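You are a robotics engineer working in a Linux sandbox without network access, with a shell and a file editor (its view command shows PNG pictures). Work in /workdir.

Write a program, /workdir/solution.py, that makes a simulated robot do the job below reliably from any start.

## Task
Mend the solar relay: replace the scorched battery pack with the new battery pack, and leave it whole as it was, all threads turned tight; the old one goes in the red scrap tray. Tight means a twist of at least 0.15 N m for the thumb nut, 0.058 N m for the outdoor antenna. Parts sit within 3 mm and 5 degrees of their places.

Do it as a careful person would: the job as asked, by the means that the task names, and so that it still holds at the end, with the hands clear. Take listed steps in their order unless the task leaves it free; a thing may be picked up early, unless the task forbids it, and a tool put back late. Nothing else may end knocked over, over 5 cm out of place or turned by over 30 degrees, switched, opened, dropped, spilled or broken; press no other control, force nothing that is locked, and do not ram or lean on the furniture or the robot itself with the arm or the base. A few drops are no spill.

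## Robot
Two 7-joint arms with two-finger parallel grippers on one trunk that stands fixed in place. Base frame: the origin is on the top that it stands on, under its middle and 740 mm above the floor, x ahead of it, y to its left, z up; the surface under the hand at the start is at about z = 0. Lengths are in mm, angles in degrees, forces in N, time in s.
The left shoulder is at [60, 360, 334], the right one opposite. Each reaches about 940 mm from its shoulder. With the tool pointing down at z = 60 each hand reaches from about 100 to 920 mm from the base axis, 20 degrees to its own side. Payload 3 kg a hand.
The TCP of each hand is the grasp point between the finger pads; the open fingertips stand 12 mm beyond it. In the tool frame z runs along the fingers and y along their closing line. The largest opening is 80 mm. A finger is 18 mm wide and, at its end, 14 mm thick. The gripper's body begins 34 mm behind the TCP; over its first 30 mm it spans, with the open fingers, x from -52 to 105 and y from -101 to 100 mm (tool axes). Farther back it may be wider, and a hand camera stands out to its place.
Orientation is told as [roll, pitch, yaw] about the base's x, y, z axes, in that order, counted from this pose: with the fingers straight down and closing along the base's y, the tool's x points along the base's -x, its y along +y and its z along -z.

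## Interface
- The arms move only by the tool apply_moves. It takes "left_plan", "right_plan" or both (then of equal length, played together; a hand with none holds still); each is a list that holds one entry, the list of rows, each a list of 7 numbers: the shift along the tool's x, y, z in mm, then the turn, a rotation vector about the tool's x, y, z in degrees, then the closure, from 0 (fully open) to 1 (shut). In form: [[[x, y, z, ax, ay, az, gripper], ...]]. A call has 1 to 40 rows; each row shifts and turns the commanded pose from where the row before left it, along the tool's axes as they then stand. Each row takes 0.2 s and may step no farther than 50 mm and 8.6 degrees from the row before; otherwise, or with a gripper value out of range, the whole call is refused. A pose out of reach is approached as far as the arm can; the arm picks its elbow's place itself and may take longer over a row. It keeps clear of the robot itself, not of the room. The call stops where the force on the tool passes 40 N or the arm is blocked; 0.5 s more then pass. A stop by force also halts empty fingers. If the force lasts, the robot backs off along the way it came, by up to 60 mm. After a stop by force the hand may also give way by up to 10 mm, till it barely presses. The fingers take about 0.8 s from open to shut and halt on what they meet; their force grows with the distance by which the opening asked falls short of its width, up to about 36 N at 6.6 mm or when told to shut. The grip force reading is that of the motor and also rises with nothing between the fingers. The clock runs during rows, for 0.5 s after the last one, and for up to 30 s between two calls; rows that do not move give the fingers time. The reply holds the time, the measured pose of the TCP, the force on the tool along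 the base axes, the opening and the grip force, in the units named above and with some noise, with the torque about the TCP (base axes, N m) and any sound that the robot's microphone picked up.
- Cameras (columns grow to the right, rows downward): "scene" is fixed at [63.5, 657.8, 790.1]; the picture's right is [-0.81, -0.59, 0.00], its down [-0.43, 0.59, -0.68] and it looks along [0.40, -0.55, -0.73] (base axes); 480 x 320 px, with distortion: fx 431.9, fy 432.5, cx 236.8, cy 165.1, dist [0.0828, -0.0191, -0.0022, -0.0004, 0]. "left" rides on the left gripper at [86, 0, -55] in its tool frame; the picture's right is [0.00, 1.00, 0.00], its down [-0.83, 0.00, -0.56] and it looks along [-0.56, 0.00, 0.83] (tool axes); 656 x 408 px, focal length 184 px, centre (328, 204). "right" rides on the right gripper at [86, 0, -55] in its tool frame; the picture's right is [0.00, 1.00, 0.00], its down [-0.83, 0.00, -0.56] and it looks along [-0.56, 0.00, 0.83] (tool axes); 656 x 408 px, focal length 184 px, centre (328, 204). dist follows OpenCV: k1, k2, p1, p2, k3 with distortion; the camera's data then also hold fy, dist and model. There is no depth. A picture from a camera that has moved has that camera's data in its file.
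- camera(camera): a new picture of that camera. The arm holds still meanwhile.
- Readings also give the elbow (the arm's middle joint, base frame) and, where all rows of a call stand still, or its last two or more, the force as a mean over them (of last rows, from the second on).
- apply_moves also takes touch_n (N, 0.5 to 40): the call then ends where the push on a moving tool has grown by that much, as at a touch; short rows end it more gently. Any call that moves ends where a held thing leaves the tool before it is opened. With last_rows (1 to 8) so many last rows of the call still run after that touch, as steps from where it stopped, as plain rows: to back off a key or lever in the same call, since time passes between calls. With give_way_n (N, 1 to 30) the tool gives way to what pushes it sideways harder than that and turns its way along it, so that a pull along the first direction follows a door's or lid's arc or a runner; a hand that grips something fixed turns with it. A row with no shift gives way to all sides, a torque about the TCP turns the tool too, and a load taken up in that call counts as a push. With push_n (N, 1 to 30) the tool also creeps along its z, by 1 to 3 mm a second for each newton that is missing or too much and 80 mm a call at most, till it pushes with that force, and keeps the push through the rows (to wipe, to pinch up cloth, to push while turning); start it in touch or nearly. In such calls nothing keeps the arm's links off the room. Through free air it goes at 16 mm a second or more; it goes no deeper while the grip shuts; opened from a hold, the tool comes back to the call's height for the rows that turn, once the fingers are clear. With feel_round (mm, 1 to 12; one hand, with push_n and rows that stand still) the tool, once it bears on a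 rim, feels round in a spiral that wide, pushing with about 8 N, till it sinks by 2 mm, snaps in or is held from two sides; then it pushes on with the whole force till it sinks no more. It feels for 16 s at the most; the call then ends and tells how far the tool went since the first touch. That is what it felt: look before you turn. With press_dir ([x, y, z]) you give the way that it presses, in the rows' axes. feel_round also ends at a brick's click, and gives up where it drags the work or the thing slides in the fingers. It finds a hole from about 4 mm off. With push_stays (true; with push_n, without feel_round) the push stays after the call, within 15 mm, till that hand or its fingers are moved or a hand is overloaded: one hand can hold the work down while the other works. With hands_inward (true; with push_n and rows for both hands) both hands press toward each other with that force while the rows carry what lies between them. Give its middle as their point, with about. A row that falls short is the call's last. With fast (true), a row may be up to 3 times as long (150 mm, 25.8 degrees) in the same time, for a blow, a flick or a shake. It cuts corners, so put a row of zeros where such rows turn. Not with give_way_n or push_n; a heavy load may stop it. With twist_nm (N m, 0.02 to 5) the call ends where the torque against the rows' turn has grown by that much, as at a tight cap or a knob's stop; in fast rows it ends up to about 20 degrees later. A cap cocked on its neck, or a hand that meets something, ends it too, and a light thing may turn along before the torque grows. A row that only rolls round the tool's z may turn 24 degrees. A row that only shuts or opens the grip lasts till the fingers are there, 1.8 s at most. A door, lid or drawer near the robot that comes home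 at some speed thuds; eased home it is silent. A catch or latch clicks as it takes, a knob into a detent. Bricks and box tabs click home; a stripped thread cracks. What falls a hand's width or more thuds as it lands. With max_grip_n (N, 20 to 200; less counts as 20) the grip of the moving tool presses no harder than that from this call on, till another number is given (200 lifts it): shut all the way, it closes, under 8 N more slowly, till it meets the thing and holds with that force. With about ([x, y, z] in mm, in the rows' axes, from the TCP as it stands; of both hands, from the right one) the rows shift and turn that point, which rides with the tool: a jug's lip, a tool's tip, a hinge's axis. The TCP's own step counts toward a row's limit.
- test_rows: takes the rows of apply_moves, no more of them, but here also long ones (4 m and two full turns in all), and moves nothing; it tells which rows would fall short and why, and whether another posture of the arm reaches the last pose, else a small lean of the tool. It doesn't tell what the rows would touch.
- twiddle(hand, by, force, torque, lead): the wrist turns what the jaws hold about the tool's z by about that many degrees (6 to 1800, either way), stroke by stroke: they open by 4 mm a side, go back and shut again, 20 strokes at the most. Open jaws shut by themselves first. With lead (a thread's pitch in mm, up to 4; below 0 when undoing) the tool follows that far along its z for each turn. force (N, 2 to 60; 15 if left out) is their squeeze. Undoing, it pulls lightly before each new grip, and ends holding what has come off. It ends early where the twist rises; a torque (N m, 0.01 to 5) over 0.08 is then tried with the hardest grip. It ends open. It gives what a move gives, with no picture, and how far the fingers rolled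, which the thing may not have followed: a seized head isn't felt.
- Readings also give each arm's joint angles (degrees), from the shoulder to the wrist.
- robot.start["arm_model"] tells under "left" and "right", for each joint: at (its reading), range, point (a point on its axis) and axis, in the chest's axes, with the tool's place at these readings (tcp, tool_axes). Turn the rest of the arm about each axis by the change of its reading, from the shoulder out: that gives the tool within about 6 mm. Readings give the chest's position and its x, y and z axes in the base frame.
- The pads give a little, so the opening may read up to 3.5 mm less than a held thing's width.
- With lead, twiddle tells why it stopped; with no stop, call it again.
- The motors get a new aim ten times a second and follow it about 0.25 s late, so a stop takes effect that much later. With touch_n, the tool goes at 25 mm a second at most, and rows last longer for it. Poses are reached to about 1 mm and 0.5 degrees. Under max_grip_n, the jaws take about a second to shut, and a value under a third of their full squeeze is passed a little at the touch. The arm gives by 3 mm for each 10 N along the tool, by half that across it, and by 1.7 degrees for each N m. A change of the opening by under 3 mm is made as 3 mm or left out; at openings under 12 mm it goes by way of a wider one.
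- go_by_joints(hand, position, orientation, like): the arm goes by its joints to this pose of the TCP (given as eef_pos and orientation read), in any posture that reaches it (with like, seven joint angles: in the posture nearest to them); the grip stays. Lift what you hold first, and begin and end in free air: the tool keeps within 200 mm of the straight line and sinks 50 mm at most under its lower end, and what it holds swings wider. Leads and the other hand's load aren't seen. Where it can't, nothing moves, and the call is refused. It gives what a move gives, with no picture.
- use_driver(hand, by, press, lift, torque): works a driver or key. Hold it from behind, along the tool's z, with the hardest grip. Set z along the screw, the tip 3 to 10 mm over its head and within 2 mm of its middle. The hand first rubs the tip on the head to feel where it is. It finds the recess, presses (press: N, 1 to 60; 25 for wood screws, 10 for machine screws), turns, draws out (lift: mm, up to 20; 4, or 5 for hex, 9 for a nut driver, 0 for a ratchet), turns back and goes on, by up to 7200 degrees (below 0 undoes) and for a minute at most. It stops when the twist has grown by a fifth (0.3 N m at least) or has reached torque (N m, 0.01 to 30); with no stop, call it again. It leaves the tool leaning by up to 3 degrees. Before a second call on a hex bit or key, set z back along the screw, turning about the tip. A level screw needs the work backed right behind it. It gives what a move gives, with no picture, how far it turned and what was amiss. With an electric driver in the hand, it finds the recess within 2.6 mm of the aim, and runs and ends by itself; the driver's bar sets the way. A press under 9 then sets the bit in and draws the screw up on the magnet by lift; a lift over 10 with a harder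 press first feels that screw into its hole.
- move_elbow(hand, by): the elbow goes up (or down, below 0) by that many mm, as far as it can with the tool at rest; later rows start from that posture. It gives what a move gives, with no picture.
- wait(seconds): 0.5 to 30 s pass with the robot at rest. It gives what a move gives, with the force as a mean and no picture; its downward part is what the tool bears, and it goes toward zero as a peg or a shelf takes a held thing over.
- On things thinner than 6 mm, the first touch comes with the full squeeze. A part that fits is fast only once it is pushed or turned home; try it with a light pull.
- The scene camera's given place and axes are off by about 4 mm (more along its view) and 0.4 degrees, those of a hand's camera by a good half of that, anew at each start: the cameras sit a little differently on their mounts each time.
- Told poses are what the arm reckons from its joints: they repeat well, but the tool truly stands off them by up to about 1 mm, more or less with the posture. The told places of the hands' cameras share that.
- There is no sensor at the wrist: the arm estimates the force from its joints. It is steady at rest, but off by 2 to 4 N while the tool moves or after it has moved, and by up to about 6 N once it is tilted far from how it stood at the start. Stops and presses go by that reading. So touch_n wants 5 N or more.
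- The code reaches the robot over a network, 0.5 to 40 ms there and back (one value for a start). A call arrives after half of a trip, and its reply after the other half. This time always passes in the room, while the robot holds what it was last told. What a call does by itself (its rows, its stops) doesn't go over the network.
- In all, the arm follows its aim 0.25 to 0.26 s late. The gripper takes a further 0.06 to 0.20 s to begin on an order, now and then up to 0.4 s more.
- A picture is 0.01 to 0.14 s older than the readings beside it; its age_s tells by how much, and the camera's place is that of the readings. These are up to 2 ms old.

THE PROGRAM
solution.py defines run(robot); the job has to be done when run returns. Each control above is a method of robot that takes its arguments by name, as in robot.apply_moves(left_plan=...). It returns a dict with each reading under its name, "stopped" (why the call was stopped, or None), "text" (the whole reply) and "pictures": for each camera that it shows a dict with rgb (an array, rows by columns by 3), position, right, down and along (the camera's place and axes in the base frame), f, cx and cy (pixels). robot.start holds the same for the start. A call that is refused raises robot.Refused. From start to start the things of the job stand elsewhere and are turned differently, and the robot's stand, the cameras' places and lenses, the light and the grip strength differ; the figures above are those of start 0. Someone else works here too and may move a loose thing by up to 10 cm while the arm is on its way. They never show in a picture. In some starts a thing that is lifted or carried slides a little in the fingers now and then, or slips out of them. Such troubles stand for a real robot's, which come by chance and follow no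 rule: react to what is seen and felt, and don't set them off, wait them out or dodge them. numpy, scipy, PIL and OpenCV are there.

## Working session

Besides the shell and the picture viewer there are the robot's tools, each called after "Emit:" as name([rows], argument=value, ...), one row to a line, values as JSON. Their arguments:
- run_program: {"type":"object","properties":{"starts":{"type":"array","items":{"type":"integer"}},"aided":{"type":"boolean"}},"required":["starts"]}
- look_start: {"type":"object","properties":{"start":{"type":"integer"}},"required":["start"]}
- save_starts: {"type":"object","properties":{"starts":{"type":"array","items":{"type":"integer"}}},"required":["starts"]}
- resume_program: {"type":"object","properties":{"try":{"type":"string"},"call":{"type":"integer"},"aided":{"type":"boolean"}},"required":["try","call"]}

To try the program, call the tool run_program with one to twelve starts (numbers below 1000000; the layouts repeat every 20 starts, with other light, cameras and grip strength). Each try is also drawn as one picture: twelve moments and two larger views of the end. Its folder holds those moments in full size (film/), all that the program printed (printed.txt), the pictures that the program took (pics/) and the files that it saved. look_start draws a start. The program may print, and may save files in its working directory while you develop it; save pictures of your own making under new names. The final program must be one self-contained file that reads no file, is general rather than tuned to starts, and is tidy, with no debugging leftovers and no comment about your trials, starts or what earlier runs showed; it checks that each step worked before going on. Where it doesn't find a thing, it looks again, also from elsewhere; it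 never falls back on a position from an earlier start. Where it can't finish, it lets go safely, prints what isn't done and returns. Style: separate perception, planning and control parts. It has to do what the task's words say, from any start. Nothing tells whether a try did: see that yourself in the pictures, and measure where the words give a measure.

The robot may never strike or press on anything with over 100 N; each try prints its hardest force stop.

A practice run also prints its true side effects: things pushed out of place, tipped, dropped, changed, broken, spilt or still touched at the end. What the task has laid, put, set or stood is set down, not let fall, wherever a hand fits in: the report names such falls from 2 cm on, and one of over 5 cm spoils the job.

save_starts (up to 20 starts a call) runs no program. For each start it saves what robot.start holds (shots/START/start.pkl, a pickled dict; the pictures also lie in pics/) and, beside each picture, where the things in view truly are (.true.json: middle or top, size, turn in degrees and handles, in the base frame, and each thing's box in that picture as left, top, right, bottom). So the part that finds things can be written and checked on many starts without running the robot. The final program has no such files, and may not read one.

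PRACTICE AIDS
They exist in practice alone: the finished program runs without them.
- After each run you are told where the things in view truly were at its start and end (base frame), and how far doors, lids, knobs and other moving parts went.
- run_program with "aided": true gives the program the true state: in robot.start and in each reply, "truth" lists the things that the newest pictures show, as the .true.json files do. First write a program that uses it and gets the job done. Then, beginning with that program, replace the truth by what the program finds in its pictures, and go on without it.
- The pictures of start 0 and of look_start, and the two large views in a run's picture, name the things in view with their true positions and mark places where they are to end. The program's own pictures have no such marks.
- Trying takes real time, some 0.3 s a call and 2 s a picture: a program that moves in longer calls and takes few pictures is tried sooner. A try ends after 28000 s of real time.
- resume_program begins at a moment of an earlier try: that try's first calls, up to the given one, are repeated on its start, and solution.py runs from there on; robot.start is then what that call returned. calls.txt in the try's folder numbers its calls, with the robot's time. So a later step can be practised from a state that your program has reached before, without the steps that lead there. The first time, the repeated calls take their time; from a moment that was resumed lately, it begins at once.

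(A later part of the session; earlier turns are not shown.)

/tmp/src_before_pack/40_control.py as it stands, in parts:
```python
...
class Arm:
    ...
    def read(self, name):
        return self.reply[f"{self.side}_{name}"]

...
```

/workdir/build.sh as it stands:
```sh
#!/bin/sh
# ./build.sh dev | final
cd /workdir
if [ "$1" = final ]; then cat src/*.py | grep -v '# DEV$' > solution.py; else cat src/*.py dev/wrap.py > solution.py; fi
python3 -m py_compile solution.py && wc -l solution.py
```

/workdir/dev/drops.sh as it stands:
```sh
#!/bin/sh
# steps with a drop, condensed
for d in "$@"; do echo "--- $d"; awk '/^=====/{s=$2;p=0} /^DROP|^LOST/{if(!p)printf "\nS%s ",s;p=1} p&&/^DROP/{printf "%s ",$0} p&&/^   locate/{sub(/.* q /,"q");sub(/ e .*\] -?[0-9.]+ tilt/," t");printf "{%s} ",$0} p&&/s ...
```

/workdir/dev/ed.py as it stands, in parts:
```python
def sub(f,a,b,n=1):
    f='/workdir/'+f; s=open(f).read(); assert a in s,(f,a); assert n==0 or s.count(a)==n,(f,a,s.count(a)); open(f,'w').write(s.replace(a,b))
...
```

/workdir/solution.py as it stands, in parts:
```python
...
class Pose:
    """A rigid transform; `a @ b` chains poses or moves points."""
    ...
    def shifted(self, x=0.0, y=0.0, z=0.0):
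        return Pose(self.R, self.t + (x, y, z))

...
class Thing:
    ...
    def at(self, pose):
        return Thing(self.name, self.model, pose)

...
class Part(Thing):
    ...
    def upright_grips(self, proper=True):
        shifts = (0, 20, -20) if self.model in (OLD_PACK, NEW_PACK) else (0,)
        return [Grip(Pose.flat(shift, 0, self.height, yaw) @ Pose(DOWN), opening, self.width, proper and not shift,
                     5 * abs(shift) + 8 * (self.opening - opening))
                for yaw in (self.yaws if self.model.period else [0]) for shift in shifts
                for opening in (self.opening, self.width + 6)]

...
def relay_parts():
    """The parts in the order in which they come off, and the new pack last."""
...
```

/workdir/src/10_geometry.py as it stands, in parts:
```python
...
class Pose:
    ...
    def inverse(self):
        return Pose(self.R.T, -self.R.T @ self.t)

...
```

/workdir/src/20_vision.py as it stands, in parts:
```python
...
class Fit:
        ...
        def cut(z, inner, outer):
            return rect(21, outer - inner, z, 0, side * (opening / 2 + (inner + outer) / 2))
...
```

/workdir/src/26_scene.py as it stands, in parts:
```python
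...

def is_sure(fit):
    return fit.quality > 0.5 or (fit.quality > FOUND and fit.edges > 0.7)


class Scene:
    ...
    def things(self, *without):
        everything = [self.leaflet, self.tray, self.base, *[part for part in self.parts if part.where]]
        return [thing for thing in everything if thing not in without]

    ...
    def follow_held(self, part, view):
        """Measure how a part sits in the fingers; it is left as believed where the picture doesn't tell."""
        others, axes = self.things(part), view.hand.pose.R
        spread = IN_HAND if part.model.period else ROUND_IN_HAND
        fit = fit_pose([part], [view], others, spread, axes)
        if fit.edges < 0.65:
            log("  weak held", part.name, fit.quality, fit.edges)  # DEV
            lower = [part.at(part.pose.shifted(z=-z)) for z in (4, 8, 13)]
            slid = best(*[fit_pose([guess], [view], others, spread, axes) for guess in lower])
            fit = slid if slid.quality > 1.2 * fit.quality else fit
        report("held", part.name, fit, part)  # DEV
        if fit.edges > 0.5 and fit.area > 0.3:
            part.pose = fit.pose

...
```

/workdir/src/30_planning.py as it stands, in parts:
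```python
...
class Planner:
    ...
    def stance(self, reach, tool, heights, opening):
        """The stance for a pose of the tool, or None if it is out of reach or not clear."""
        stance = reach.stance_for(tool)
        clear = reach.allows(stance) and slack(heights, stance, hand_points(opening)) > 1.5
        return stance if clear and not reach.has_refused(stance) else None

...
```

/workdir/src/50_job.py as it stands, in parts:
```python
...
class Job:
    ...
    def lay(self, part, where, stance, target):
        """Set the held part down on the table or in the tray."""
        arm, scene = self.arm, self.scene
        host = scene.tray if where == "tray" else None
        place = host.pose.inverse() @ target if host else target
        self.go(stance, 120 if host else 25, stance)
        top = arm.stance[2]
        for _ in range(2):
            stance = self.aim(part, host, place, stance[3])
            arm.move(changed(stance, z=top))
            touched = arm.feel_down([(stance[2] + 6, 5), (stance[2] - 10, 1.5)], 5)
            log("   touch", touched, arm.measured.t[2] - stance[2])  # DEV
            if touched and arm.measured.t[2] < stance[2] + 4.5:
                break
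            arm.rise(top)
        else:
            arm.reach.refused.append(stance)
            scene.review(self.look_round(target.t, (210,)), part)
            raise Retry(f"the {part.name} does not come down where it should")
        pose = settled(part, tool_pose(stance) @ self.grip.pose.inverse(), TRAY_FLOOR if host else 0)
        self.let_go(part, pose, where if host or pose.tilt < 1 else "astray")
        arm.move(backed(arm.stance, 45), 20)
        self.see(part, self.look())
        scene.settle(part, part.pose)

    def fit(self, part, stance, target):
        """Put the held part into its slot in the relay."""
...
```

```bash
cd /workdir; cat src/00_head.py src/15_models.py src/17_parts.py src/40_control.py
```

```text
"""Mend the solar relay: open it, swap the battery pack and close it again.

The program has five parts:
  geometry    rigid poses and solid models of the things on the table
  perception  finds those models in the pictures of the hand cameras
  planning    chooses arms, grips, carrying heights and places to lay parts
  control     turns goals into rows for one arm
  job         the steps of the repair, each checked before the next
Lengths are in mm, angles in degrees, forces in N.
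"""
import contextlib
import functools
import itertools
import math

import cv2
import numpy as np
from scipy.spatial import ConvexHull
from scipy.spatial.transform import Rotation


class Trouble(Exception):
    """A step has failed."""


class Retry(Trouble):
    """Something is not as it was thought to be; the move has to be planned anew."""


class Blocked(Trouble):
    """The arm was stopped on a way that should have been free."""


class Lost(Trouble):
    """The part in work has got away from the hand."""


STUDS = ((44, 0), (-44, 0))
POST = (-70, 26)
STUD_TOP = 76
PITCH = 1.0
ALL_ROUND = tuple(range(0, 360, 15))

BASE = Model(
    [box(GREY, 184.3, 100, 5, 10, cut=3, bevel=0.7, marks=[(ANY, rect(72, 41.6, 10))])]
    + [box(DARK, 164.3, 3.4, 10, 13.35, y=side * 42.3) for side in (1, -1)]
    + [box(DARK, 3.4, 80, 10, 13.35, x=side * 84.4) for side in (1, -1)]
    + [rod(ANY, [(4.6, 10), (4.6, STUD_TOP)], x, y, 10, traced=False) for x, y in (*STUDS, POST)], 6)
COVER = Model(
    [box(GREY, 180.3, 96, 0, 57, cut=2, bevel=0.4,
         marks=[(NAVY, rect(125.1, 17.6, 57, 10.1, side * 35.1)) for side in (1, -1)]
         + [(DARK, ring(3.6, 57, x, y, 10)) for x, y in STUDS] + [(DARK, ring(4.15, 57, *POST, 10))]),
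     box(GREY, 14, 44, 57, 75, traced=False)], 6)
NUT = Model([rod(BLUE, [(12.9, 4.8), (12.9, 15.45), (12.35, 16)], marks=[(HOLE, ring(3, 16, n=10))]),
             rod(BLUE, [(7.2, 0), (7.2, 4.8)]), rod(HOLE, [(3, -0.01), (3, 0.01)], n=10)], 3, period=0)
ANTENNA = Model([rod(DARK, [(5.4, 24.2), (4.93, 92.8), (2.9, 96)], n=12),
                 rod(DARK, [(7.3, 0), (7.3, 24.2)], n=12)], 3, period=0)
SLEEVE = Model([rod(WHITE, [(8, 0), (8, 14)], marks=[(HOLE, ring(3.9, 14, n=10))]),
                rod(HOLE, [(3.9, -0.01), (3.9, 0.01)], n=10)], 2.5, period=0)
CLAMP = Model([box(ORANGE, 107.4, 20, 0, 4, cut=1.5, marks=[(ANY, ring(3.4, 4, x, y, 10)) for x, y in STUDS]),
               box(ORANGE, 39.1, 13, 4, 15, bevel=0.4)], 3, period=180)
BOARD = Model([box(RED, 111.5, 43.9, 0, 1.6, cut=1.5, marks=[(ANY, ring(3.7, 1.6, x, y, 10)) for x, y in STUDS]),
               box(RED, 30.5, 23.9, 1.6, 12.25, marks=[(WHITE, rect(30.3, 23.7, 12.25))])], 4, period=180)
NEW_PACK = Model([box(BLUE, 67.9, 37.8, 0, 20, cut=1.5, bevel=1.7,
                      marks=[(PAPER, rect(39.3, 20, 20, -7)), (YELLOW, rect(7.7, 16.6, 20, 22.6))])], 3)
OLD_PACK = Model([box(BROWN, 67.6, 37.3, 0, 20, cut=1.5, bevel=1.9,
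                      marks=[(PAPER, rect(23, 20, 20, -15.3)), (GLOSSY, ring(16.5, 20, 13.5))])], 3)
TRAY_FLOOR = 4
TRAY = Model([box(RED, 139.3, 99.5, 0, TRAY_FLOOR, cut=3, traced=False)]
             + [box(RED, 135, 3.3, TRAY_FLOOR, 23.6, y=side * 48.1) for side in (1, -1)]
             + [box(RED, 3.3, 95, TRAY_FLOOR, 23.6, x=side * 68) for side in (1, -1)], 6, period=180)
LEAFLET = Model([Solid(GREY, rect(420, 170, 0, y=-11), rect(420, 2, 265, y=39))], 14)
MAST = Model([rod(ANY, [(55, 0), (55, 60)]), box(ANY, 190, 64, 60, 107, x=-27), box(ANY, 140, 44, 107, 900, x=-60)], 50)
SHOULDER = Model([rod(ANY, [(100, 0), (100, 900)])], 50)
FIXTURES = [Thing("mast", MAST, Pose()), *[Thing("shoulder", SHOULDER, Pose.flat(60, y)) for y in (360, -360)]]


DOWN = np.diag([-1.0, 1.0, -1.0])
LYING, OVER = (0, 90, 0), (0, 180, 0)
ACROSS, ALONG, ENDWISE = (0, 0, 0), (0, 0, 90), (90, 0, 0)
BACKS = (2, 5.5, 8.5, 10.5)


class Grip:
    """The tool's pose in a part's frame, with the jaws' opening on the way there and their reading on the part.

    proper: the part can be fitted with it. cost: how much less it is liked than the usual grip.
    """

    def __init__(self, pose, opening, width, proper=False, cost=0.0):
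        self.pose, self.opening, self.width, self.proper, self.cost = pose, opening, width, proper, cost


class Part(Thing):
    """A part of the relay.

    slot: its place in the relay. height, opening, width, yaws: of its usual grip from above.
    ways: the turns, other than upright, in which it can lie; those that are soonest set right come first.
    holds: how else it can be pinched, as the direction of the closing line, the width and points between the pads.
    tip: the greatest tilt at which it may be let go on the table and still settles upright.
    turns, torque: of its thread, if it has one, and the twist at which that is tight (N m).
    where: "relay" (fitted), "studs" (loose in its slot), "table" (upright), "astray", "tray", "hand" or None.
    """

    def __init__(self, name, model, slot, height, opening, width, yaws=ALL_ROUND, ways=(), holds=(),
                 tip=0, turns=0, torque=0.0):
        super().__init__(name, model, Pose())
        self.slot, self.where = Pose.flat(*slot), "relay"
        self.height, self.opening, self.width, self.yaws = height, opening, width, yaws
        self.ways, self.holds = [turn(way) for way in ((0, 0, 0), *ways)], holds
        self.tip, self.turns, self.torque = tip, turns, torque

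    def way_of(self, pose):
        """Index of the way of lying that a pose is nearest to."""
        return int(np.argmax([way[2] @ pose.R[2] for way in self.ways]))

    def upright_grips(self, proper=True):
        shifts = (0, 20, -20) if self.model in (OLD_PACK, NEW_PACK) else (0,)
        return [Grip(Pose.flat(shift, 0, self.height, yaw) @ Pose(DOWN), opening, self.width, proper and not shift,
                     5 * abs(shift) + 8 * (self.opening - opening))
                for yaw in (self.yaws if self.model.period else [0]) for shift in shifts
                for opening in (self.opening, self.width + 6)]

    def leaning_grips(self):
        """Grips from all sides of each hold, with the middle of the pads (best) or with their corners."""
        grips = []
        for closing, width, points in self.holds:
            sides, leans = (0, 180), range(0, 360, 6)
            if not self.model.period:
                sides, leans = (sides, (90, 270)) if closing == ENDWISE else ((0,), leans)
            for side, lean in itertools.product(sides, leans):
                R = turn(closing) @ turn([0, 0, side]) @ DOWN @ turn([0, lean, 0])
                for (rank, point), aside, back in itertools.product(enumerate(points), (0, 3.5, -3.5, 7, -7), BACKS):
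                    pose = Pose(R, point + R @ (aside, 0, -back))
                    cost = 200 + 6 * back + 8 * abs(aside) + 50 * bool(rank)
                    grips += [Grip(pose, min(80, width + 11), width, cost=cost),
                              Grip(pose, width + 5, width, cost=cost + 50)]
        return grips


def flipped(sleeve):
    """The same pose of a sleeve, whose ends are alike, counted from its other end."""
    return sleeve @ Pose(turn(OVER), (0, 0, SLEEVE.height))


def on_axis(*heights):
    return [(0, 0, z) for z in heights]


def relay_parts():
    """The parts in the order in which they come off, and the new pack last."""
    antenna = dict(height=71, opening=22, width=9.6, ways=[(0, 92, 0)], turns=3, torque=0.058,
                   holds=[(ACROSS, 9.7, on_axis(66, 86, 46)), (ACROSS, 14, on_axis(12, 3, 21))])
    nut = dict(height=14.5, opening=32, width=24.4, ways=[LYING, (0, 40, 0), OVER], tip=18, turns=6, torque=0.15,
               holds=[(ACROSS, 24.4, on_axis(10.4, 14, 6.5)), (ACROSS, 14, on_axis(1.5)),
                      (ENDWISE, 15.6, [(0, 0, 8), (5, 0, 8), (-5, 0, 8)])])
    cover = dict(height=71, opening=32, width=13.9, yaws=(90, 270), ways=[(90, 0, 0), (-90, 0, 0)], tip=18,
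                 holds=[(ALONG, 13.9, [(0, y, 70) for y in (0, 14, -14)])])
    board = dict(height=15.3, opening=42, width=22.9, yaws=(0, 180), ways=[OVER], tip=18,
                 holds=[(ACROSS, 22.9, on_axis(8)), (ALONG, 30, on_axis(8)),
                        (ACROSS, 43.5, [(x, 0, 1) for x in (0, 48, -48)])])
    sleeve = dict(height=14.5, opening=28, width=15.1, yaws=(-15, 0, 15, 165, 180, 195), ways=[LYING], tip=24,
                  holds=[(ACROSS, 15.1, on_axis(8, 12.5)), (ENDWISE, 13.6, [(0, 0, 7), (5.5, 0, 7), (-5.5, 0, 7)])])
    clamp = dict(height=17.3, opening=28, width=13.0, yaws=(0, 180), ways=[(105, 0, 0), (-105, 0, 0), OVER], tip=42,
                 holds=[(ACROSS, 13, on_axis(10)), (ALONG, 38.8, on_axis(12)),
                        (ACROSS, 19.6, [(x, 0, 2) for x in (0, 46, -46)])])
    pack = dict(height=23.4, opening=54, width=37.4, yaws=(0, 180), tip=24,
                ways=[(90, 0, 0), (-90, 0, 0), LYING, (0, -90, 0), OVER],
                holds=[(ACROSS, 37.4, [*on_axis(10, 15, 4), (24, 0, 10), (-24, 0, 10)]),
                       (ALONG, 67.6, on_axis(10, 15, 4)), (ENDWISE, 19.6, [(0, y, 10) for y in (0, 12, -12)])])
    return [Part("antenna", ANTENNA, (*POST, 67), **antenna),
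            *[Part("thumb nut", NUT, (*stud, 67), **nut) for stud in STUDS],
            Part("cover", COVER, (0, 0, 10), **cover),
            Part("board", BOARD, (0, 0, 48), **board),
            *[Part("sleeve", SLEEVE, (*stud, 34), **sleeve) for stud in STUDS],
            Part("clamp", CLAMP, (0, 0, 30), **clamp),
            Part("old pack", OLD_PACK, (0, 0, 10), **pack),
            Part("new pack", NEW_PACK, (0, 0, 10), **pack)]


# =============================================================================
# Control
# =============================================================================


class Arm:
    """One arm. It reckons the commanded pose, to which the rows are relative."""

    PRECISION = np.repeat([0.4, math.radians(0.25)], 3)

    def __init__(self, robot, side):
        self.robot, self.side, self.reply = robot, side, robot.start
        self.reach, self.mount = Reach(side), Mount()
        self.opening, self.heard = self.width, ""
        self._take_measured(self.reach.yaw_at(self.read("eef_pos"), self.read("joint angles")[6]))

    def read(self, name):
        return self.reply[f"{self.side}_{name}"]

    @property
    def measured(self):
        R = Rotation.from_euler("xyz", self.read("orientation"), degrees=True).as_matrix()
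        return Pose(R @ DOWN, self.read("eef_pos"))

    @property
    def width(self):
        return self.read("grip_width")

    def look(self):
        picture = self.robot.camera(camera=self.side)["pictures"][self.side]
        return View(picture, self.mount, self.measured.t, self.width)

    def _take_measured(self, near_yaw):
        self.commanded, self.certainty = self.measured, np.zeros((6, 6))
        self.stance = stance_of(self.commanded, near_yaw)
        self._reconcile(0.2)

    def _reconcile(self, weight=1.0):
        """Correct the commanded pose by a reading at rest (recursive least squares for a rigid offset)."""
        measured, commanded = self.measured, self.commanded
        gap = np.r_[measured.t - commanded.t, Rotation.from_matrix(measured.R @ commanded.R.T).as_rotvec()]
        effect = np.eye(6)
        effect[:3, 3:] = np.cross(np.eye(3), commanded.t).T
        effect /= self.PRECISION[:, None]
        kept = 0.85 if np.linalg.norm(gap[:3]) < 2.5 else 0.1
        self.certainty = kept * self.certainty + weight * effect.T @ effect
        offset = np.linalg.solve(self.certainty, weight * effect.T @ (gap / self.PRECISION))
        self.commanded = Pose(turn(np.degrees(offset[3:])), offset[:3]) @ commanded
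        self.stance = stance_of(self.commanded, self.stance[3])
        log("   gap", gap[:3], np.degrees(gap[3:])) if weight == 1 else None  # DEV

    def _rows(self, stances):
        """Rows that lead through the stances, and the pose that they end at."""
        rows, pose = [], self.commanded
        for stance in stances:
            step = pose.inverse() @ tool_pose(stance)
            shift, spin = np.round(step.t, 1), np.round(Rotation.from_matrix(step.R).as_rotvec(degrees=True), 2)
            if abs(spin[2]) > 8.5 and np.linalg.norm(shift[:2]) < 0.5:
                shift[:2] = spin[:2] = 0
            pose = pose @ Pose(turn(spin), shift)
            rows.append([*map(float, shift), *map(float, spin), float(np.clip(1 - self.opening / 80, 0, 1))])
        return rows, pose

    def can_follow(self, stances):
        rows, _ = self._rows(stances[::-math.ceil(len(stances) / 40)][::-1])
        try:
            return "fall short" not in self.robot.test_rows(**{f"{self.side}_plan": [rows]})["text"]
        except self.robot.Refused:
            return False

    def _resume(self, stances):
        """After a stop, take up the commanded pose where the arm has got to."""
        if "row's line" in (self.reply["stopped"] or ""):
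            way = unit(stances[-1][:3] - stances[0][:3])
            self.stance = np.r_[stances[0][:3] + way * ((self.measured.t - stances[0][:3]) @ way), stances[-1][3:]]
            self.commanded = tool_pose(self.stance)
        else:
            wound = self.reach.yaw_at(self.measured.t, self.read("joint angles")[6])
            self._take_measured(np.clip(wound, *sorted((stances[0][3], stances[-1][3]))))

    def play(self, stances, **guards):
        """Pass through the stances, one row each. True if a stop ended the move early."""
        for first in range(0, len(stances), 40):
            part = [self.stance, *stances[first:first + 40]]
            rows, self.commanded = self._rows(part[1:])
            self.stance = np.array(part[-1], float)
            self.reply = self.robot.apply_moves(**{f"{self.side}_plan": [rows]}, **guards)
            self.heard += self.reply["text"].partition("heard:")[2]
            if self.reply["stopped"] or "out of reach" in self.reply["text"]:
                self._resume(part)
                if "left the tool" in self.reply["text"]:
                    raise Lost("a part has slipped out")
                return True
        return False

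    def raise_elbow(self):
        """Turning the wrist lets the elbow wander sideways, toward the other arm; bring it back up."""
        way, elbow = unit(self.stance[:2] - self.reach.shoulder), self.read("elbow")[:2] - self.reach.shoulder
        if abs(way[0] * elbow[1] - way[1] * elbow[0]) > 110:
            self.reply = self.robot.move_elbow(hand=self.side, by=200)

    @property
    def swivel(self):
        """How far upper arm or forearm is turned about its length; either drifts while it stands upright."""
        joints = self.read("joint angles")
        return max(abs(joints[2]), 0.7 * abs(joints[4]))

    def unswivel(self):
        """Go by the joints to the same pose with upper arm and forearm turned back."""
        joints = self.read("joint angles")
        like = [-self.reach.sign * float(self.reach.bearing(self.stance)), 0, 0, joints[3], 0, abs(joints[5]),
                float(self.reach.wrist(self.stance))]
        with contextlib.suppress(self.robot.Refused):
            self.reply = self.robot.go_by_joints(hand=self.side, position=self.read("eef_pos"),
                                                 orientation=self.read("orientation"), like=like)
            self._take_measured(self.stance[3])

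    def travel(self, stances):
        """Follow a way through free air and come to rest at its end."""
        if self.play([*stances, stances[-1]]):
            self.reach.refused.append(stances[-1])
            raise Blocked("the arm was stopped on its way")
        self._reconcile()

    def move(self, goal, step=40.0):
        self.travel(between(self.stance, goal, step))

    def rise(self, z, step=20.0):
        if z > self.stance[2]:
            self.move(changed(self.stance, z=z), step)

    def feel_down(self, legs, force):
        """Go down by legs of (height, step) till the push grows by `force`. True on a touch."""
        stances = [self.stance]
        for z, step in legs:
            if z < stances[-1][2]:
                stances += between(stances[-1], changed(self.stance, z=z), step)
        return self.play(stances[1:], touch_n=force)

    def grip(self, opening):
        self.opening = opening
        self.play([self.stance])

    def roll(self, angle, pitch=0.0, step=23.0, **guards):
        """Turn about the tool's axis, clockwise from above, sinking by `pitch` a turn. True if stopped."""
        goal = changed(self.stance, z=self.stance[2] - pitch * angle / 360, yaw=self.stance[3] - angle)
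        return self.play(list(np.linspace(self.stance, goal, math.ceil(abs(angle) / step) + 1)[1:]), **guards)

    def turn_about(self, axis, angle):
        """Screw the tool clockwise about an upright axis that need not be its own."""
        start, first = self.stance, Pose.flat(*axis[:2]).inverse() @ tool_pose(self.stance)
        self.play([stance_of(Pose.flat(*axis[:2], -PITCH * a / 360, -a) @ first, start[3] - a)
                   for a in np.linspace(0, angle, math.ceil(abs(angle) / 8) + 1)[1:]])

    def wind(self, angle, sweep, opening, **guards):
        """Turn a threaded part by regripped strokes between two yaws. Returns the angle that a stop left undone."""
        first, last = sweep[::-1] if angle > 0 else sweep
        while abs(angle) > 1:
            if abs(last - self.stance[3]) < min(abs(angle), 40):
                self.grip(opening)
                self.roll(self.stance[3] - first)
            if self.opening:
                self.grip(0)
            yaw = self.stance[3]
            stopped = self.roll(math.copysign(min(abs(angle), abs(last - yaw)), angle), PITCH, **guards)
            angle -= yaw - self.stance[3]
            if stopped:
                return angle
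        return 0

    def twiddle(self, angle, torque):
        """Screw on gently. True if the twist has risen to the torque; the jaws end open."""
        self.reply = self.robot.twiddle(hand=self.side, by=angle, force=15, torque=torque, lead=PITCH)
        self._take_measured(self.stance[3])
        self.opening = self.width
        return "rose to the torque" in self.reply["text"]

    def try_twist(self, angle, opening):
        """Grip, turn on by an angle and let go. Returns by how much the twist on the wrist fell as the jaws opened."""
        self.grip(0)
        self.roll(angle, step=2)
        held = self.read("wrist_torque")[2]
        self.grip(opening)
        return held - self.read("wrist_torque")[2]
```

```bash
cd /workdir; grep -n "skin" src/10_geometry.py; grep -n "class Hand" -A22 src/20_vision.py; grep -n "hand" src/20_vision.py | head -20
```

```text
127:        self.skin = np.vstack([along_edge(a, b, spacing) for s in solids for face in s.faces
46:    """One picture of a hand camera, with the hand that blocks part of it."""
52:        self.hand = Thing("hand", hand_model(opening), Pose(axes.as_matrix() @ CAMERA_IN_TOOL.R.T, tcp))
53:        self.told = self.hand.pose @ CAMERA_IN_TOOL
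82:        for index, thing in enumerate([*things, self.hand]):
257:def hand_model(opening):
```

```bash
cd /workdir; python3 - <<'E'
exec(open('dev/ed.py').read())
sub('src/26_scene.py','''def is_sure(fit):''','''def is_pinched(part, hand):
    """Whether some of a part's widest places along the closing line lie between the pads."""
    x, y, z = (hand.pose.inverse() @ part.pose @ part.model.skin).T
    between_pads = (np.abs(x) < 10) & (z < 12)
    return between_pads.any() and np.ptp(y[between_pads]) > 9


def is_sure(fit):''')
sub('src/26_scene.py','''fit = slid if slid.quality > 1.2 * fit.quality else fit''','''fit = slid if slid.quality > 1.2 * fit.quality and is_pinched(slid.things[0], view.hand) else fit''')
sub('src/50_job.py','(stance[2] - 10, 1.5)], 5)','(stance[2] - 18, 1.5)], 5)')
E
sed -n 105,159p src/10_geometry.py
```

```text
        return colours

    def hit(self, origin, rays):
        """Where rays enter the body: distance (inf for a miss) and face."""
        slope = rays @ self.normals.T
        slope[np.abs(slope) < 1e-9] = 1e-9
        reach = (self.offsets - self.normals @ origin) / slope
        entering = np.where(slope < 0, reach, -np.inf)
        near, far = entering.max(1), np.where(slope > 0, reach, np.inf).min(1)
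        return np.where((near < far) & (near > 0), near, np.inf), entering.argmax(1)


class Model:
    """Solids that form one rigid part. Its origin is the middle of its underside."""

    def __init__(self, solids, spacing=4.0, period=360.0):
        self.solids, self.period = solids, period
        self.colour = solids[0].colour
        self.corners = np.vstack([s.corners for s in solids])
        self.centre = (self.corners.min(0) + self.corners.max(0)) / 2
        self.radius = np.linalg.norm(self.corners - self.centre, axis=1).max()
        self.height = self.corners[:, 2].max()
        self.skin = np.vstack([along_edge(a, b, spacing) for s in solids for face in s.faces
                               for a, b in zip(face, np.roll(face, -1, 0))])
        rows = [(p, unit(b - a), n1, n2) for s in solids if s.traced for a, b, n1, n2 in s.edges()
                for p in along_edge(a, b, spacing)]
        self.points, self.tangents, self.left, self.right = np.array(rows).reshape(-1, 4, 3).transpose(1, 0, 2)


class Thing:
    """A model at a pose in the base frame."""

    def __init__(self, name, model, pose):
        self.name, self.model, self.pose = name, model, pose

    def at(self, pose):
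        return Thing(self.name, self.model, pose)

    @property
    def centre(self):
        return self.pose @ self.model.centre


def box(colour, lx, ly, z0, z1, x=0.0, y=0.0, cut=0.0, bevel=0.0, **options):
    outlines = [rect(lx, ly, z0, x, y, cut), rect(lx, ly, z1 - bevel, x, y, cut)]
    if bevel:
        outlines.append(rect(lx - 2 * bevel, ly - 2 * bevel, z1, x, y, cut))
    return Solid(colour, *outlines, **options)


def rod(colour, profile, x=0.0, y=0.0, n=20, **options):
    """A round body from (radius, height) pairs."""
    return Solid(colour, *[ring(r, z, x, y, n) for r, z in profile], **options)
```

```bash
cd /workdir; sed -n 40,62p src/20_vision.py; python3 - <<'E'
exec(open('dev/ed.py').read())
cut('src/26_scene.py','def is_pinched(','def is_sure(','''def is_pinched(part, tool, width):
    """Whether a part is as wide between the pads as the jaws are open."""
    x, y, z = (tool.inverse() @ part.pose @ part.model.skin).T
    across = y[(np.abs(x) < 10) & (z < 12.5)]
    return len(across) > 0 and np.ptp(across) > width - 1


''')
sub('src/26_scene.py','''            fit = slid if slid.quality > 1.2 * fit.quality and is_pinched(slid.things[0], view.hand) else fit''','''            if slid.quality > 1.2 * fit.quality and is_pinched(slid.things[0], view.hand.pose, view.opening):
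                fit = slid''')
E
cat dev/ed.py; sed -n 1,25p src/26_scene.py
```

```text
    fit[PAPER] = np.maximum(fit[WHITE], band(warm, 37, 60, 4) * band(sat, -1, 0.38, 0.1) * band(val, 0.3, 9, 0.1))
    fit[YELLOW] = band(warm, 36, 55, 8) * band(sat, 0.5, 9, 0.25)
    return fit


class View:
    """One picture of a hand camera, with the hand that blocks part of it."""

    def __init__(self, picture, mount, tcp, opening):
        self.image = balance(picture["rgb"])
        self.fit = classify(self.image)
        axes = Rotation.from_matrix(np.column_stack([picture["right"], picture["down"], picture["along"]]))
        self.hand = Thing("hand", hand_model(opening), Pose(axes.as_matrix() @ CAMERA_IN_TOOL.R.T, tcp))
        self.told = self.hand.pose @ CAMERA_IN_TOOL
        self.focal = picture["f"]
        self.middle = np.array([picture["cx"], picture["cy"]]) - 0.5
        self.size = np.array(self.image.shape[1::-1])
        self.mount = mount

    @property
    def camera(self):
        return self.told @ self.mount.error

def sub(f,a,b,n=1):
    f='/workdir/'+f; s=open(f).read(); assert a in s,(f,a); assert n==0 or s.count(a)==n,(f,a,s.count(a)); open(f,'w').write(s.replace(a,b))
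def cut(f,a,b,new):
    f='/workdir/'+f; s=open(f).read(); i=s.index(a); j=s.index(b,i) if b else len(s); open(f,'w').write(s[:i]+new+s[j:])
FOUND, FAINT = 0.3, 0.21
TIPS = [(0, 0, 0), (22, 0, 0), (-22, 0, 0), (0, 22, 0), (0, -22, 0), (0, 45, 0), (0, -45, 0)]


def settled(part, pose, floor):
    """The pose in which a part comes to rest on a floor if it is let go a little tipped."""
    way = part.ways[part.way_of(pose)]
    yaw = Pose(pose.R @ way.T).yaw
    return Pose.flat(*(pose @ part.model.centre)[:2], floor, yaw) @ resting(part.model, way)


def is_pinched(part, tool, width):
    """Whether a part is as wide between the pads as the jaws are open."""
    x, y, z = (tool.inverse() @ part.pose @ part.model.skin).T
    across = y[(np.abs(x) < 10) & (z < 12.5)]
    return len(across) > 0 and np.ptp(across) > width - 1


def is_sure(fit):
    return fit.quality > 0.5 or (fit.quality > FOUND and fit.edges > 0.7)


class Scene:
    """What is believed to be where; pictures keep it up to date."""
```

```bash
cd /workdir; python3 - <<'E'
exec(open('dev/ed.py').read())
sub('src/20_vision.py','        self.mount = mount\n','        self.mount, self.opening = mount, opening\n')
E
./build.sh dev; python3 - <<'E'
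import os; os.chdir('/tmp')
import sys; sys.path.insert(0,'/workdir')
from solution import *
for p in relay_parts():
    g=p.upright_grips()[0]
    print(p.name,[is_pinched(p.at(Pose().shifted(z=-z)), g.pose, g.width) for z in (0,2,4,6,8,10,13,16)])
E
cd /workdir; cat dev/x_drop.py >> solution.py; echo "DROP_P=0.03; DROP_STEPS=(5,11,14,16,18); DROP_ROWS=(3,12)" >> solution.py
```

```text
2455 solution.py
antenna [np.True_, np.True_, np.True_, np.True_, np.True_, np.True_, np.True_, np.True_]
thumb nut [np.True_, np.True_, np.True_, np.True_, np.True_, np.True_, np.True_, False]
thumb nut [np.True_, np.True_, np.True_, np.True_, np.True_, np.True_, np.True_, False]
cover [np.True_, np.True_, np.True_, np.True_, np.True_, np.True_, np.True_, np.True_]
board [np.True_, np.True_, np.True_, np.True_, np.True_, False, False, False]
sleeve [np.True_, np.True_, np.True_, np.True_, np.True_, np.True_, False, False]
sleeve [np.True_, np.True_, np.True_, np.True_, np.True_, np.True_, False, False]
clamp [np.True_, np.True_, np.True_, np.True_, np.True_, np.True_, False, False]
old pack [np.True_, np.True_, np.True_, np.True_, np.False_, False, False, False]
new pack [np.True_, np.True_, np.True_, np.True_, np.False_, False, False, False]
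```

Emit:
run_program(starts=[460,462,464,467,471,473,475,477], aided=true)

```text
start 460: the program ran to its end; ended at 1066 s after 691 calls; force stops 0; side effects: none; picture: runs/068_start460/film.png
truly, at the start (base frame, mm): relay base middle [373.0, 83.0, 38.0], turned -167.0 degrees; solar cover middle [373.0, 83.0, 47.0], turned -167.0 degrees; new battery pack middle [346.0, 285.0, 10.0], turned -117.0 degrees; thumb nut middle [416.0, 93.0, 75.0], turned -167.0 degrees; thumb nut middle [330.0, 73.0, 75.0], turned -167.0 degrees; outdoor antenna middle [447.0, 74.0, 115.0], turned -167.0 degrees; red scrap tray top [397.0, -251.0, 4.0], turned -86.0 degrees; leaflet middle [614.0, 206.0, 133.0], turned -82.0 degrees; red scrap tray middle [397.0, -251.0, 12.0], turned -86.0 degrees
truly, at the end (base frame, mm): relay base middle [373.0, 85.0, 38.0], turned -169.0 degrees; solar cover middle [374.0, 86.0, 47.0], turned -169.0 degrees; new battery pack middle [373.0, 85.0, 20.0], turned -169.0 degrees; thumb nut middle [417.0, 94.0, 75.0], turned -18.0 degrees; thumb nut middle [330.0, 77.0, 75.0], turned 52.0 degrees; outdoor antenna middle [447.0, 73.0, 115.0], turned 108.0 degrees; red scrap tray top [397.0, -251.0, 4.0], turned -86.0 degrees; brown postal box lid flap middle [303.0, -870.0, 2.0], turned to 0.0 degrees (shut 90.0, open 0.0)
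truly, parts that move: brown postal box lid flap turns from 90 (shut) to 0 (open) degrees: 0 at the start, 0 to 0 on the way, 0 at the end
The relay is mended.

start 462: the program ran to its end; ended at 1150 s after 753 calls; force stops 0; side effects: none; picture: runs/068_start462/film.png
truly, at the start (base frame, mm): relay base middle [278.0, 56.0, 38.0], turned -132.0 degrees; solar cover middle [278.0, 56.0, 47.0], turned -132.0 degrees; new battery pack middle [282.0, 228.0, 10.0], turned 177.0 degrees; thumb nut middle [308.0, 89.0, 75.0], turned -132.0 degrees; thumb nut middle [249.0, 24.0, 75.0], turned -132.0 degrees; outdoor antenna middle [345.0, 91.0, 115.0], turned -132.0 degrees; red scrap tray top [293.0, -167.0, 4.0], turned 145.0 degrees; leaflet middle [567.0, -147.0, 133.0], turned -77.0 degrees
truly, at the end (base frame, mm): relay base middle [276.0, 57.0, 38.0], turned -131.0 degrees; solar cover middle [276.0, 57.0, 47.0], turned -131.0 degrees; outdoor antenna middle [341.0, 93.0, 115.0], turned -53.0 degrees
The relay is mended.

start 464: the program ran to its end; ended at 681 s after 394 calls; force stops 0; side effects: none; picture: runs/068_start464/film.png
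truly, at the start (base frame, mm): relay base middle [176.0, 68.0, 38.0], turned -122.0 degrees; solar cover middle [176.0, 68.0, 47.0], turned -122.0 degrees; new battery pack middle [321.0, 172.0, 10.0], turned -113.0 degrees; thumb nut middle [200.0, 105.0, 75.0], turned -122.0 degrees; thumb nut middle [153.0, 31.0, 75.0], turned -122.0 degrees; outdoor antenna middle [235.0, 114.0, 115.0], turned -122.0 degrees; red scrap tray top [511.0, -96.0, 4.0], turned -84.0 degrees; leaflet middle [620.0, 232.0, 133.0], turned -90.0 degrees; red scrap tray middle [511.0, -96.0, 12.0], turned -84.0 degrees
truly, at the end (base frame, mm): relay base middle [175.0, 68.0, 38.0], turned -119.0 degrees; battery clamp middle [225.0, 185.0, 23.0], turned -128.0 degrees; short sleeve middle [236.0, 4.0, 7.0], turned -68.0 degrees; new battery pack middle [175.0, 68.0, 20.0], turned -119.0 degrees; outdoor antenna middle [395.0, 308.0, 48.0], turned 53.0 degrees; red scrap tray top [511.0, -96.0, 4.0], turned -84.0 degrees; brown postal box lid flap middle [303.0, -870.0, 2.0], turned to 0.0 degrees (shut 90.0, open 0.0)
truly, parts that move: brown postal box lid flap turns from 90 (shut) to 0 (open) degrees: 0 at the start, 0 to 0 on the way, 0 at the end
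Not done: there is no way to grip the clamp; the antenna is not known to be fitted; the thumb nut is not known to be fitted; the thumb nut is not known to be fitted; the cover is not known to be fitted; the board is not known to be fitted; the sleeve is not known to be fitted; the sleeve is not known to be fitted; the clamp is not known to be fitted

start 467: the program ran to its end; ended at 1172 s after 737 calls; force stops 0; side effects: none; picture: runs/068_start467/film.png
truly, at the start (base frame, mm): relay base middle [262.0, -135.0, 38.0], turned -112.0 degrees; solar cover middle [262.0, -135.0, 47.0], turned -112.0 degrees; new battery pack middle [338.0, 163.0, 10.0], turned 31.0 degrees; thumb nut middle [279.0, -94.0, 75.0], turned -112.0 degrees; thumb nut middle [246.0, -176.0, 75.0], turned -112.0 degrees; outdoor antenna middle [312.0, -80.0, 115.0], turned -112.0 degrees; red scrap tray top [227.0, -377.0, 4.0], turned -103.0 degrees; leaflet middle [559.0, -13.0, 133.0], turned -90.0 degrees; red scrap tray middle [227.0, -377.0, 12.0], turned -103.0 degrees
truly, at the end (base frame, mm): relay base middle [266.0, -131.0, 38.0], turned -112.0 degrees; solar cover middle [267.0, -131.0, 47.0], turned -112.0 degrees; thumb nut middle [283.0, -90.0, 75.0], turned 174.0 degrees; thumb nut middle [250.0, -172.0, 75.0], turned -169.0 degrees; outdoor antenna middle [316.0, -76.0, 115.0], turned 41.0 degrees; scorched battery pack middle [235.0, -352.0, 14.0], turned -133.0 degrees; red scrap tray top [227.0, -377.0, 4.0], turned -103.0 degrees
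The relay is mended.

start 471: the program ran to its end; ended at 917 s after 926 calls; force stops 1, the hardest at 40 N; side effects: none; picture: runs/068_start471/film.png
truly, at the start (base frame, mm): relay base middle [349.0, 88.0, 38.0], turned -99.0 degrees; solar cover middle [349.0, 88.0, 47.0], turned -99.0 degrees; new battery pack middle [430.0, 301.0, 10.0], turned 17.0 degrees; thumb nut middle [356.0, 132.0, 75.0], turned -99.0 degrees; thumb nut middle [342.0, 45.0, 75.0], turned -99.0 degrees; outdoor antenna middle [386.0, 153.0, 115.0], turned -99.0 degrees; red scrap tray top [408.0, -233.0, 4.0], turned -79.0 degrees; leaflet middle [663.0, 69.0, 133.0], turned -90.0 degrees; red scrap tray middle [408.0, -233.0, 12.0], turned -79.0 degrees
truly, at the end (base frame, mm): relay base middle [349.0, 87.0, 38.0], turned -99.0 degrees; solar cover middle [350.0, 88.0, 47.0], turned -98.0 degrees; new battery pack middle [349.0, 87.0, 20.0], turned -98.0 degrees; thumb nut middle [251.0, -123.0, 13.0], turned -135.0 degrees; outdoor antenna middle [300.0, 340.0, 48.0], turned 101.0 degrees; scorched battery pack middle [408.0, -233.0, 14.0], turned -78.0 degrees; red scrap tray top [408.0, -233.0, 4.0], turned -79.0 degrees; red scrap tray middle [408.0, -233.0, 12.0], turned -79.0 degrees; leaflet middle [663.0, 69.0, 133.0], turned -90.0 degrees
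Not done: the thumb nut could not be brought to the relay (the arm finds no way); the antenna is not known to be fitted; the thumb nut is not known to be fitted; the thumb nut is not known to be fitted

start 473: the program ran to its end; ended at 697 s after 449 calls; force stops 0; side effects: none; picture: runs/068_start473/film.png
truly, at the start (base frame, mm): relay base middle [279.0, 93.0, 38.0], turned -136.0 degrees; solar cover middle [279.0, 93.0, 47.0], turned -136.0 degrees; new battery pack middle [290.0, 276.0, 10.0], turned 172.0 degrees; thumb nut middle [310.0, 123.0, 75.0], turned -136.0 degrees; thumb nut middle [247.0, 62.0, 75.0], turned -136.0 degrees; outdoor antenna middle [347.0, 123.0, 115.0], turned -136.0 degrees; red scrap tray top [341.0, -278.0, 4.0], turned -93.0 degrees; leaflet middle [569.0, -28.0, 133.0], turned -102.0 degrees; red scrap tray middle [341.0, -278.0, 12.0], turned -93.0 degrees
truly, at the end (base frame, mm): relay base middle [278.0, 91.0, 38.0], turned -134.0 degrees; battery clamp middle [278.0, 91.0, 38.0], turned -135.0 degrees; short sleeve middle [308.0, 123.0, 41.0], turned -175.0 degrees; short sleeve middle [247.0, 61.0, 41.0], turned -55.0 degrees; radio board middle [228.0, 137.0, 6.0], turned -133.0 degrees; solar cover middle [429.0, -461.0, 37.0], turned -140.0 degrees; new battery pack middle [278.0, 91.0, 20.0], turned -134.0 degrees; thumb nut middle [301.0, -61.0, 8.0], turned 102.0 degrees; thumb nut middle [365.0, 4.0, 8.0], turned 149.0 degrees; outdoor antenna middle [445.0, 276.0, 48.0], turned 46.0 degrees
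Not done: there is no way to grip the board; the antenna is not known to be fitted; the thumb nut is not known to be fitted; the thumb nut is not known to be fitted; the cover is not known to be fitted; the board is not known to be fitted

start 475: the program ran to its end; ended at 1196 s after 771 calls; force stops 0; side effects: none; picture: runs/068_start475/film.png
truly, at the start (base frame, mm): relay base middle [319.0, 29.0, 38.0], turned -82.0 degrees; solar cover middle [319.0, 29.0, 47.0], turned -82.0 degrees; new battery pack middle [445.0, 34.0, 10.0], turned 46.0 degrees; thumb nut middle [312.0, 73.0, 75.0], turned -82.0 degrees; thumb nut middle [325.0, -14.0, 75.0], turned -82.0 degrees; outdoor antenna middle [334.0, 102.0, 115.0], turned -82.0 degrees; red scrap tray top [533.0, -307.0, 4.0], turned -121.0 degrees; leaflet middle [610.0, 44.0, 133.0], turned -92.0 degrees; red scrap tray middle [533.0, -307.0, 12.0], turned -121.0 degrees
truly, at the end (base frame, mm): relay base middle [321.0, 31.0, 38.0], turned -82.0 degrees; solar cover middle [322.0, 31.0, 47.0], turned -82.0 degrees; new battery pack middle [321.0, 31.0, 20.0], turned -82.0 degrees; thumb nut middle [315.0, 74.0, 75.0], turned 24.0 degrees; outdoor antenna middle [337.0, 104.0, 115.0], turned -42.0 degrees; scorched battery pack middle [533.0, -308.0, 14.0], turned -120.0 degrees; red scrap tray top [533.0, -307.0, 4.0], turned -121.0 degrees
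The relay is mended.

start 477: the program ran to its end; ended at 692 s after 465 calls; force stops 0; side effects: none; picture: runs/068_start477/film.png
truly, at the start (base frame, mm): relay base middle [230.0, 84.0, 38.0], turned -177.0 degrees; solar cover middle [230.0, 84.0, 47.0], turned -177.0 degrees; new battery pack middle [349.0, 268.0, 10.0], turned 113.0 degrees; thumb nut middle [274.0, 87.0, 75.0], turned -177.0 degrees; thumb nut middle [186.0, 82.0, 75.0], turned -177.0 degrees; outdoor antenna middle [301.0, 62.0, 115.0], turned -177.0 degrees; red scrap tray top [313.0, -301.0, 4.0], turned -90.0 degrees; leaflet middle [612.0, 149.0, 133.0], turned -92.0 degrees
truly, at the end (base frame, mm): new battery pack middle [349.0, 268.0, 10.0], turned 113.0 degrees; outdoor antenna middle [523.0, -253.0, 48.0], turned 163.0 degrees
Not done: there is no way to grip the board; the antenna is not known to be fitted; the thumb nut is not known to be fitted; the thumb nut is not known to be fitted; the cover is not known to be fitted; the board is not known to be fitted; the old pack is not in the tray; the new pack is not known to be fitted
```

```bash
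cd /workdir; W=420 dev/drops.sh runs/068_* | sed 's/ ERR [^}]*}/}/g'
```

```text
--- runs/068_start460
S5 DROP board from [372.9, 82.9, 103.3] LOST {q0.82 t 0} studs {q0.83 t 0} studs pick(c0) put(table t0) table 
S11 DROP clamp from [411.9, 22.1, 89.6] LOST {q0.74 t 0} table {q0.77 t 0} table pick(c233.0) put(table t0) table pick(c0) put(relay t0) 
S14 DROP board from [371.5, 82.3, 103.3] LOST {q0.82 t 0} studs {q0.86 t 0} studs pick(c0) put(relay t0) 
S16 DROP thumb nut from [392.4, 35.1, 121.5] LOST {q0.9 t 1.5} table {q0.83 t 0.4} table pick(c0) put(relay t0) 
S18 DROP antenna from [506.6, -22.8, 127.3] LOST {q0.89 t 0.1} table {q0.93 t 0.1} table pick(c0) put(relay t0) 
--- runs/068_start462
S5 DROP board from [277.2, 55.9, 113.3] LOST {q0.91 t 0} studs {q0.87 t 0} studs pick(c0) put(table t0) table 
S11 DROP clamp from [350.0, -42.2, 64.0] LOST {q0.54 t 105} astray {q0.59 t 105} astray {q0.8 t 1.5} table {q0.91 t 0.0} table pick(c291.0) put(table t36) table pick(c0) put(relay t0) 
S14 DROP board from [283.3, 86.5, 113.3] LOST {q0.86 t 0} table {q0.87 t 0} table pick(c251.0) put(table t0) table pick(c0) put(relay t0) 
S16 DROP thumb nut from [313.2, 219.0, 61.1] LOST {q0.87 t 0.0} table {q0.91 t 1.2} table pick(c0) put(relay t0) 
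S18 DROP antenna from [340.8, 92.5, 153.3] LOST {q0.94 t 0.1} studs {q0.94 t 0.1} studs pick(c0) put(relay t0) 
--- runs/068_start464
S5 DROP board from [175.6, 69.0, 103.3] LOST {q0.86 t 0} studs {q0.87 t 0} studs pick(c0) put(table t0) table 
S11 DROP clamp from [226.2, 184.2, 115.3] LOST {q0.63 t 1} astray {q0.54 t 1} astray {q0.26 t 90.3} astray {q0.18 t 89.4} {q0.54 t 1} astray {q0.56 t 1} astray {q0.29 t 90.0} astray {q0.25 t 136.3} 
!! S11 TROUBLE there is no way to grip the clamp
--- runs/068_start467
S5 DROP board from [263.4, -134.3, 103.3] LOST {q0.86 t 0} studs {q0.83 t 0} studs pick(c0) put(table t0) table 
S11 DROP clamp from [262.7, -133.5, 105.3] LOST {q0.74 t 35} astray {q0.77 t 35} astray pick(c0) put(table t0) table pick(c0) put(relay t0) 
S14 DROP board from [338.6, -183.3, 67.3] LOST {q0.76 t 5} astray {q0.74 t 5} astray pick(c251.0) put(table t0) table pick(c0) put(relay t0) 
S16 DROP thumb nut from [268.7, -56.1, 112.5] LOST {q0.86 t 1.5} astray {q0.91 t 0.2} astray pick(c0) put(table t0) table pick(c0) put(relay t0) 
S18 DROP antenna from [335.7, -126.2, 160.0] LOST {q0.84 t 0.0} table {q0.78 t 0.1} table pick(c0) put(relay t0) 
--- runs/068_start471
S3 DROP thumb nut from [351.1, -62.2, 79.3] LOST {q0.72 t 0.0} table {q0.8 t 0.0} table pick(c0) put(table t0) table 
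S4 LOST {q0.88 t 0} table {q0.85 t 0} table pick(c0) put(table t0) table 
S5 DROP board from [236.0, -60.0, 50.0] LOST {q0.88 t 0} table {q0.86 t 0} table pick(c0) put(table t0) table 
S11 DROP clamp from [365.9, 70.7, 115.3] LOST {q0.62 t 26} astray {q0.65 t 26} astray pick(c279.0) put(table t6) table pick(c0) put(relay t0) 
S14 DROP board from [349.2, 87.9, 103.3] LOST {q0.88 t 0} studs {q0.82 t 0} studs pick(c0) put(relay t0) 
S16 DROP thumb nut from [362.0, 12.7, 112.5] LOST {q0.69 t 180.0} astray {q0.67 t 179.4} astray pick(c363.0) put(table t102) astray pick(c263.0) RETRY pick(c251.0) RETRY pick(c263.0) RETRY pick(c263.0) RETRY pick(c263.0) RETRY pick(c263.0) RETRY pick(c263.0) RETRY pick(c263.0) RETRY pick(c263.0) RETRY pick(c263.0) RETRY pick(c263.0) RETRY pick(c263.0)
!! S16 TROUBLE the thumb nut could not be brought to the relay (the arm finds no way)
--- runs/068_start473
S5 DROP board from [277.5, 91.7, 103.3] LOST {q0.81 t 0} studs {q0.85 t 0} studs pick(c0) put(table t0) table 
S11 DROP clamp from [227.8, 130.7, 115.3] LOST {q0.63 t 0} table {q0.59 t 0} table pick(c251.0) put(table t0) table pick(c0) put(relay t0) 
S14 DROP board from [277.7, 91.5, 103.3] LOST {q0.87 t 180} astray {q0.85 t 180} astray {q0.87 t 180} astray {q0.88 t 180} astray 
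!! S14 TROUBLE there is no way to grip the board
--- runs/068_start475
S5 DROP board from [238.3, 112.7, 78.0] LOST {q0.86 t 0} table {q0.88 t 0} table pick(c251.0) put(table t0) table 
S11 DROP clamp from [246.8, -11.1, 64.0] LOST {q0.75 t 0} table {q0.76 t 0} table pick(c233.0) put(table t0) table pick(c0) put(relay t0) 
S14 DROP board from [319.6, 28.0, 97.1] LOST {q0.86 t 0} studs {q0.86 t 0} studs pick(c0) put(relay t0) 
S16 DROP thumb nut from [312.3, 72.4, 121.5] LOST {q0.9 t 1.3} studs {q0.96 t 1.3} studs pick(c0) put(relay t0) 
S18 DROP antenna from [366.1, 45.6, 160.0] LOST {q0.62 t 92.0} astray {q0.55 t 92.0} astray pick(c263.0) put(table t92) astray pick(c307.0) put(table t0) table pick(c0) put(relay t0) 
--- runs/068_start477
S1 LOST {q0.79 t 91.9} astray {q0.74 t 92.1} astray pick(c251.0) put(table t92) astray pick(c307.0) put(table t0) table 
S5 DROP board from [270.7, 101.6, 113.3] LOST {q0.8 t 170} astray {q0.79 t 170} astray {q0.68 t 90.0} astray {q0.75 t 90.0} astray {q0.79 t 170} astray {q0.79 t 170} astray 
!! S5 TROUBLE there is no way to grip the board
```

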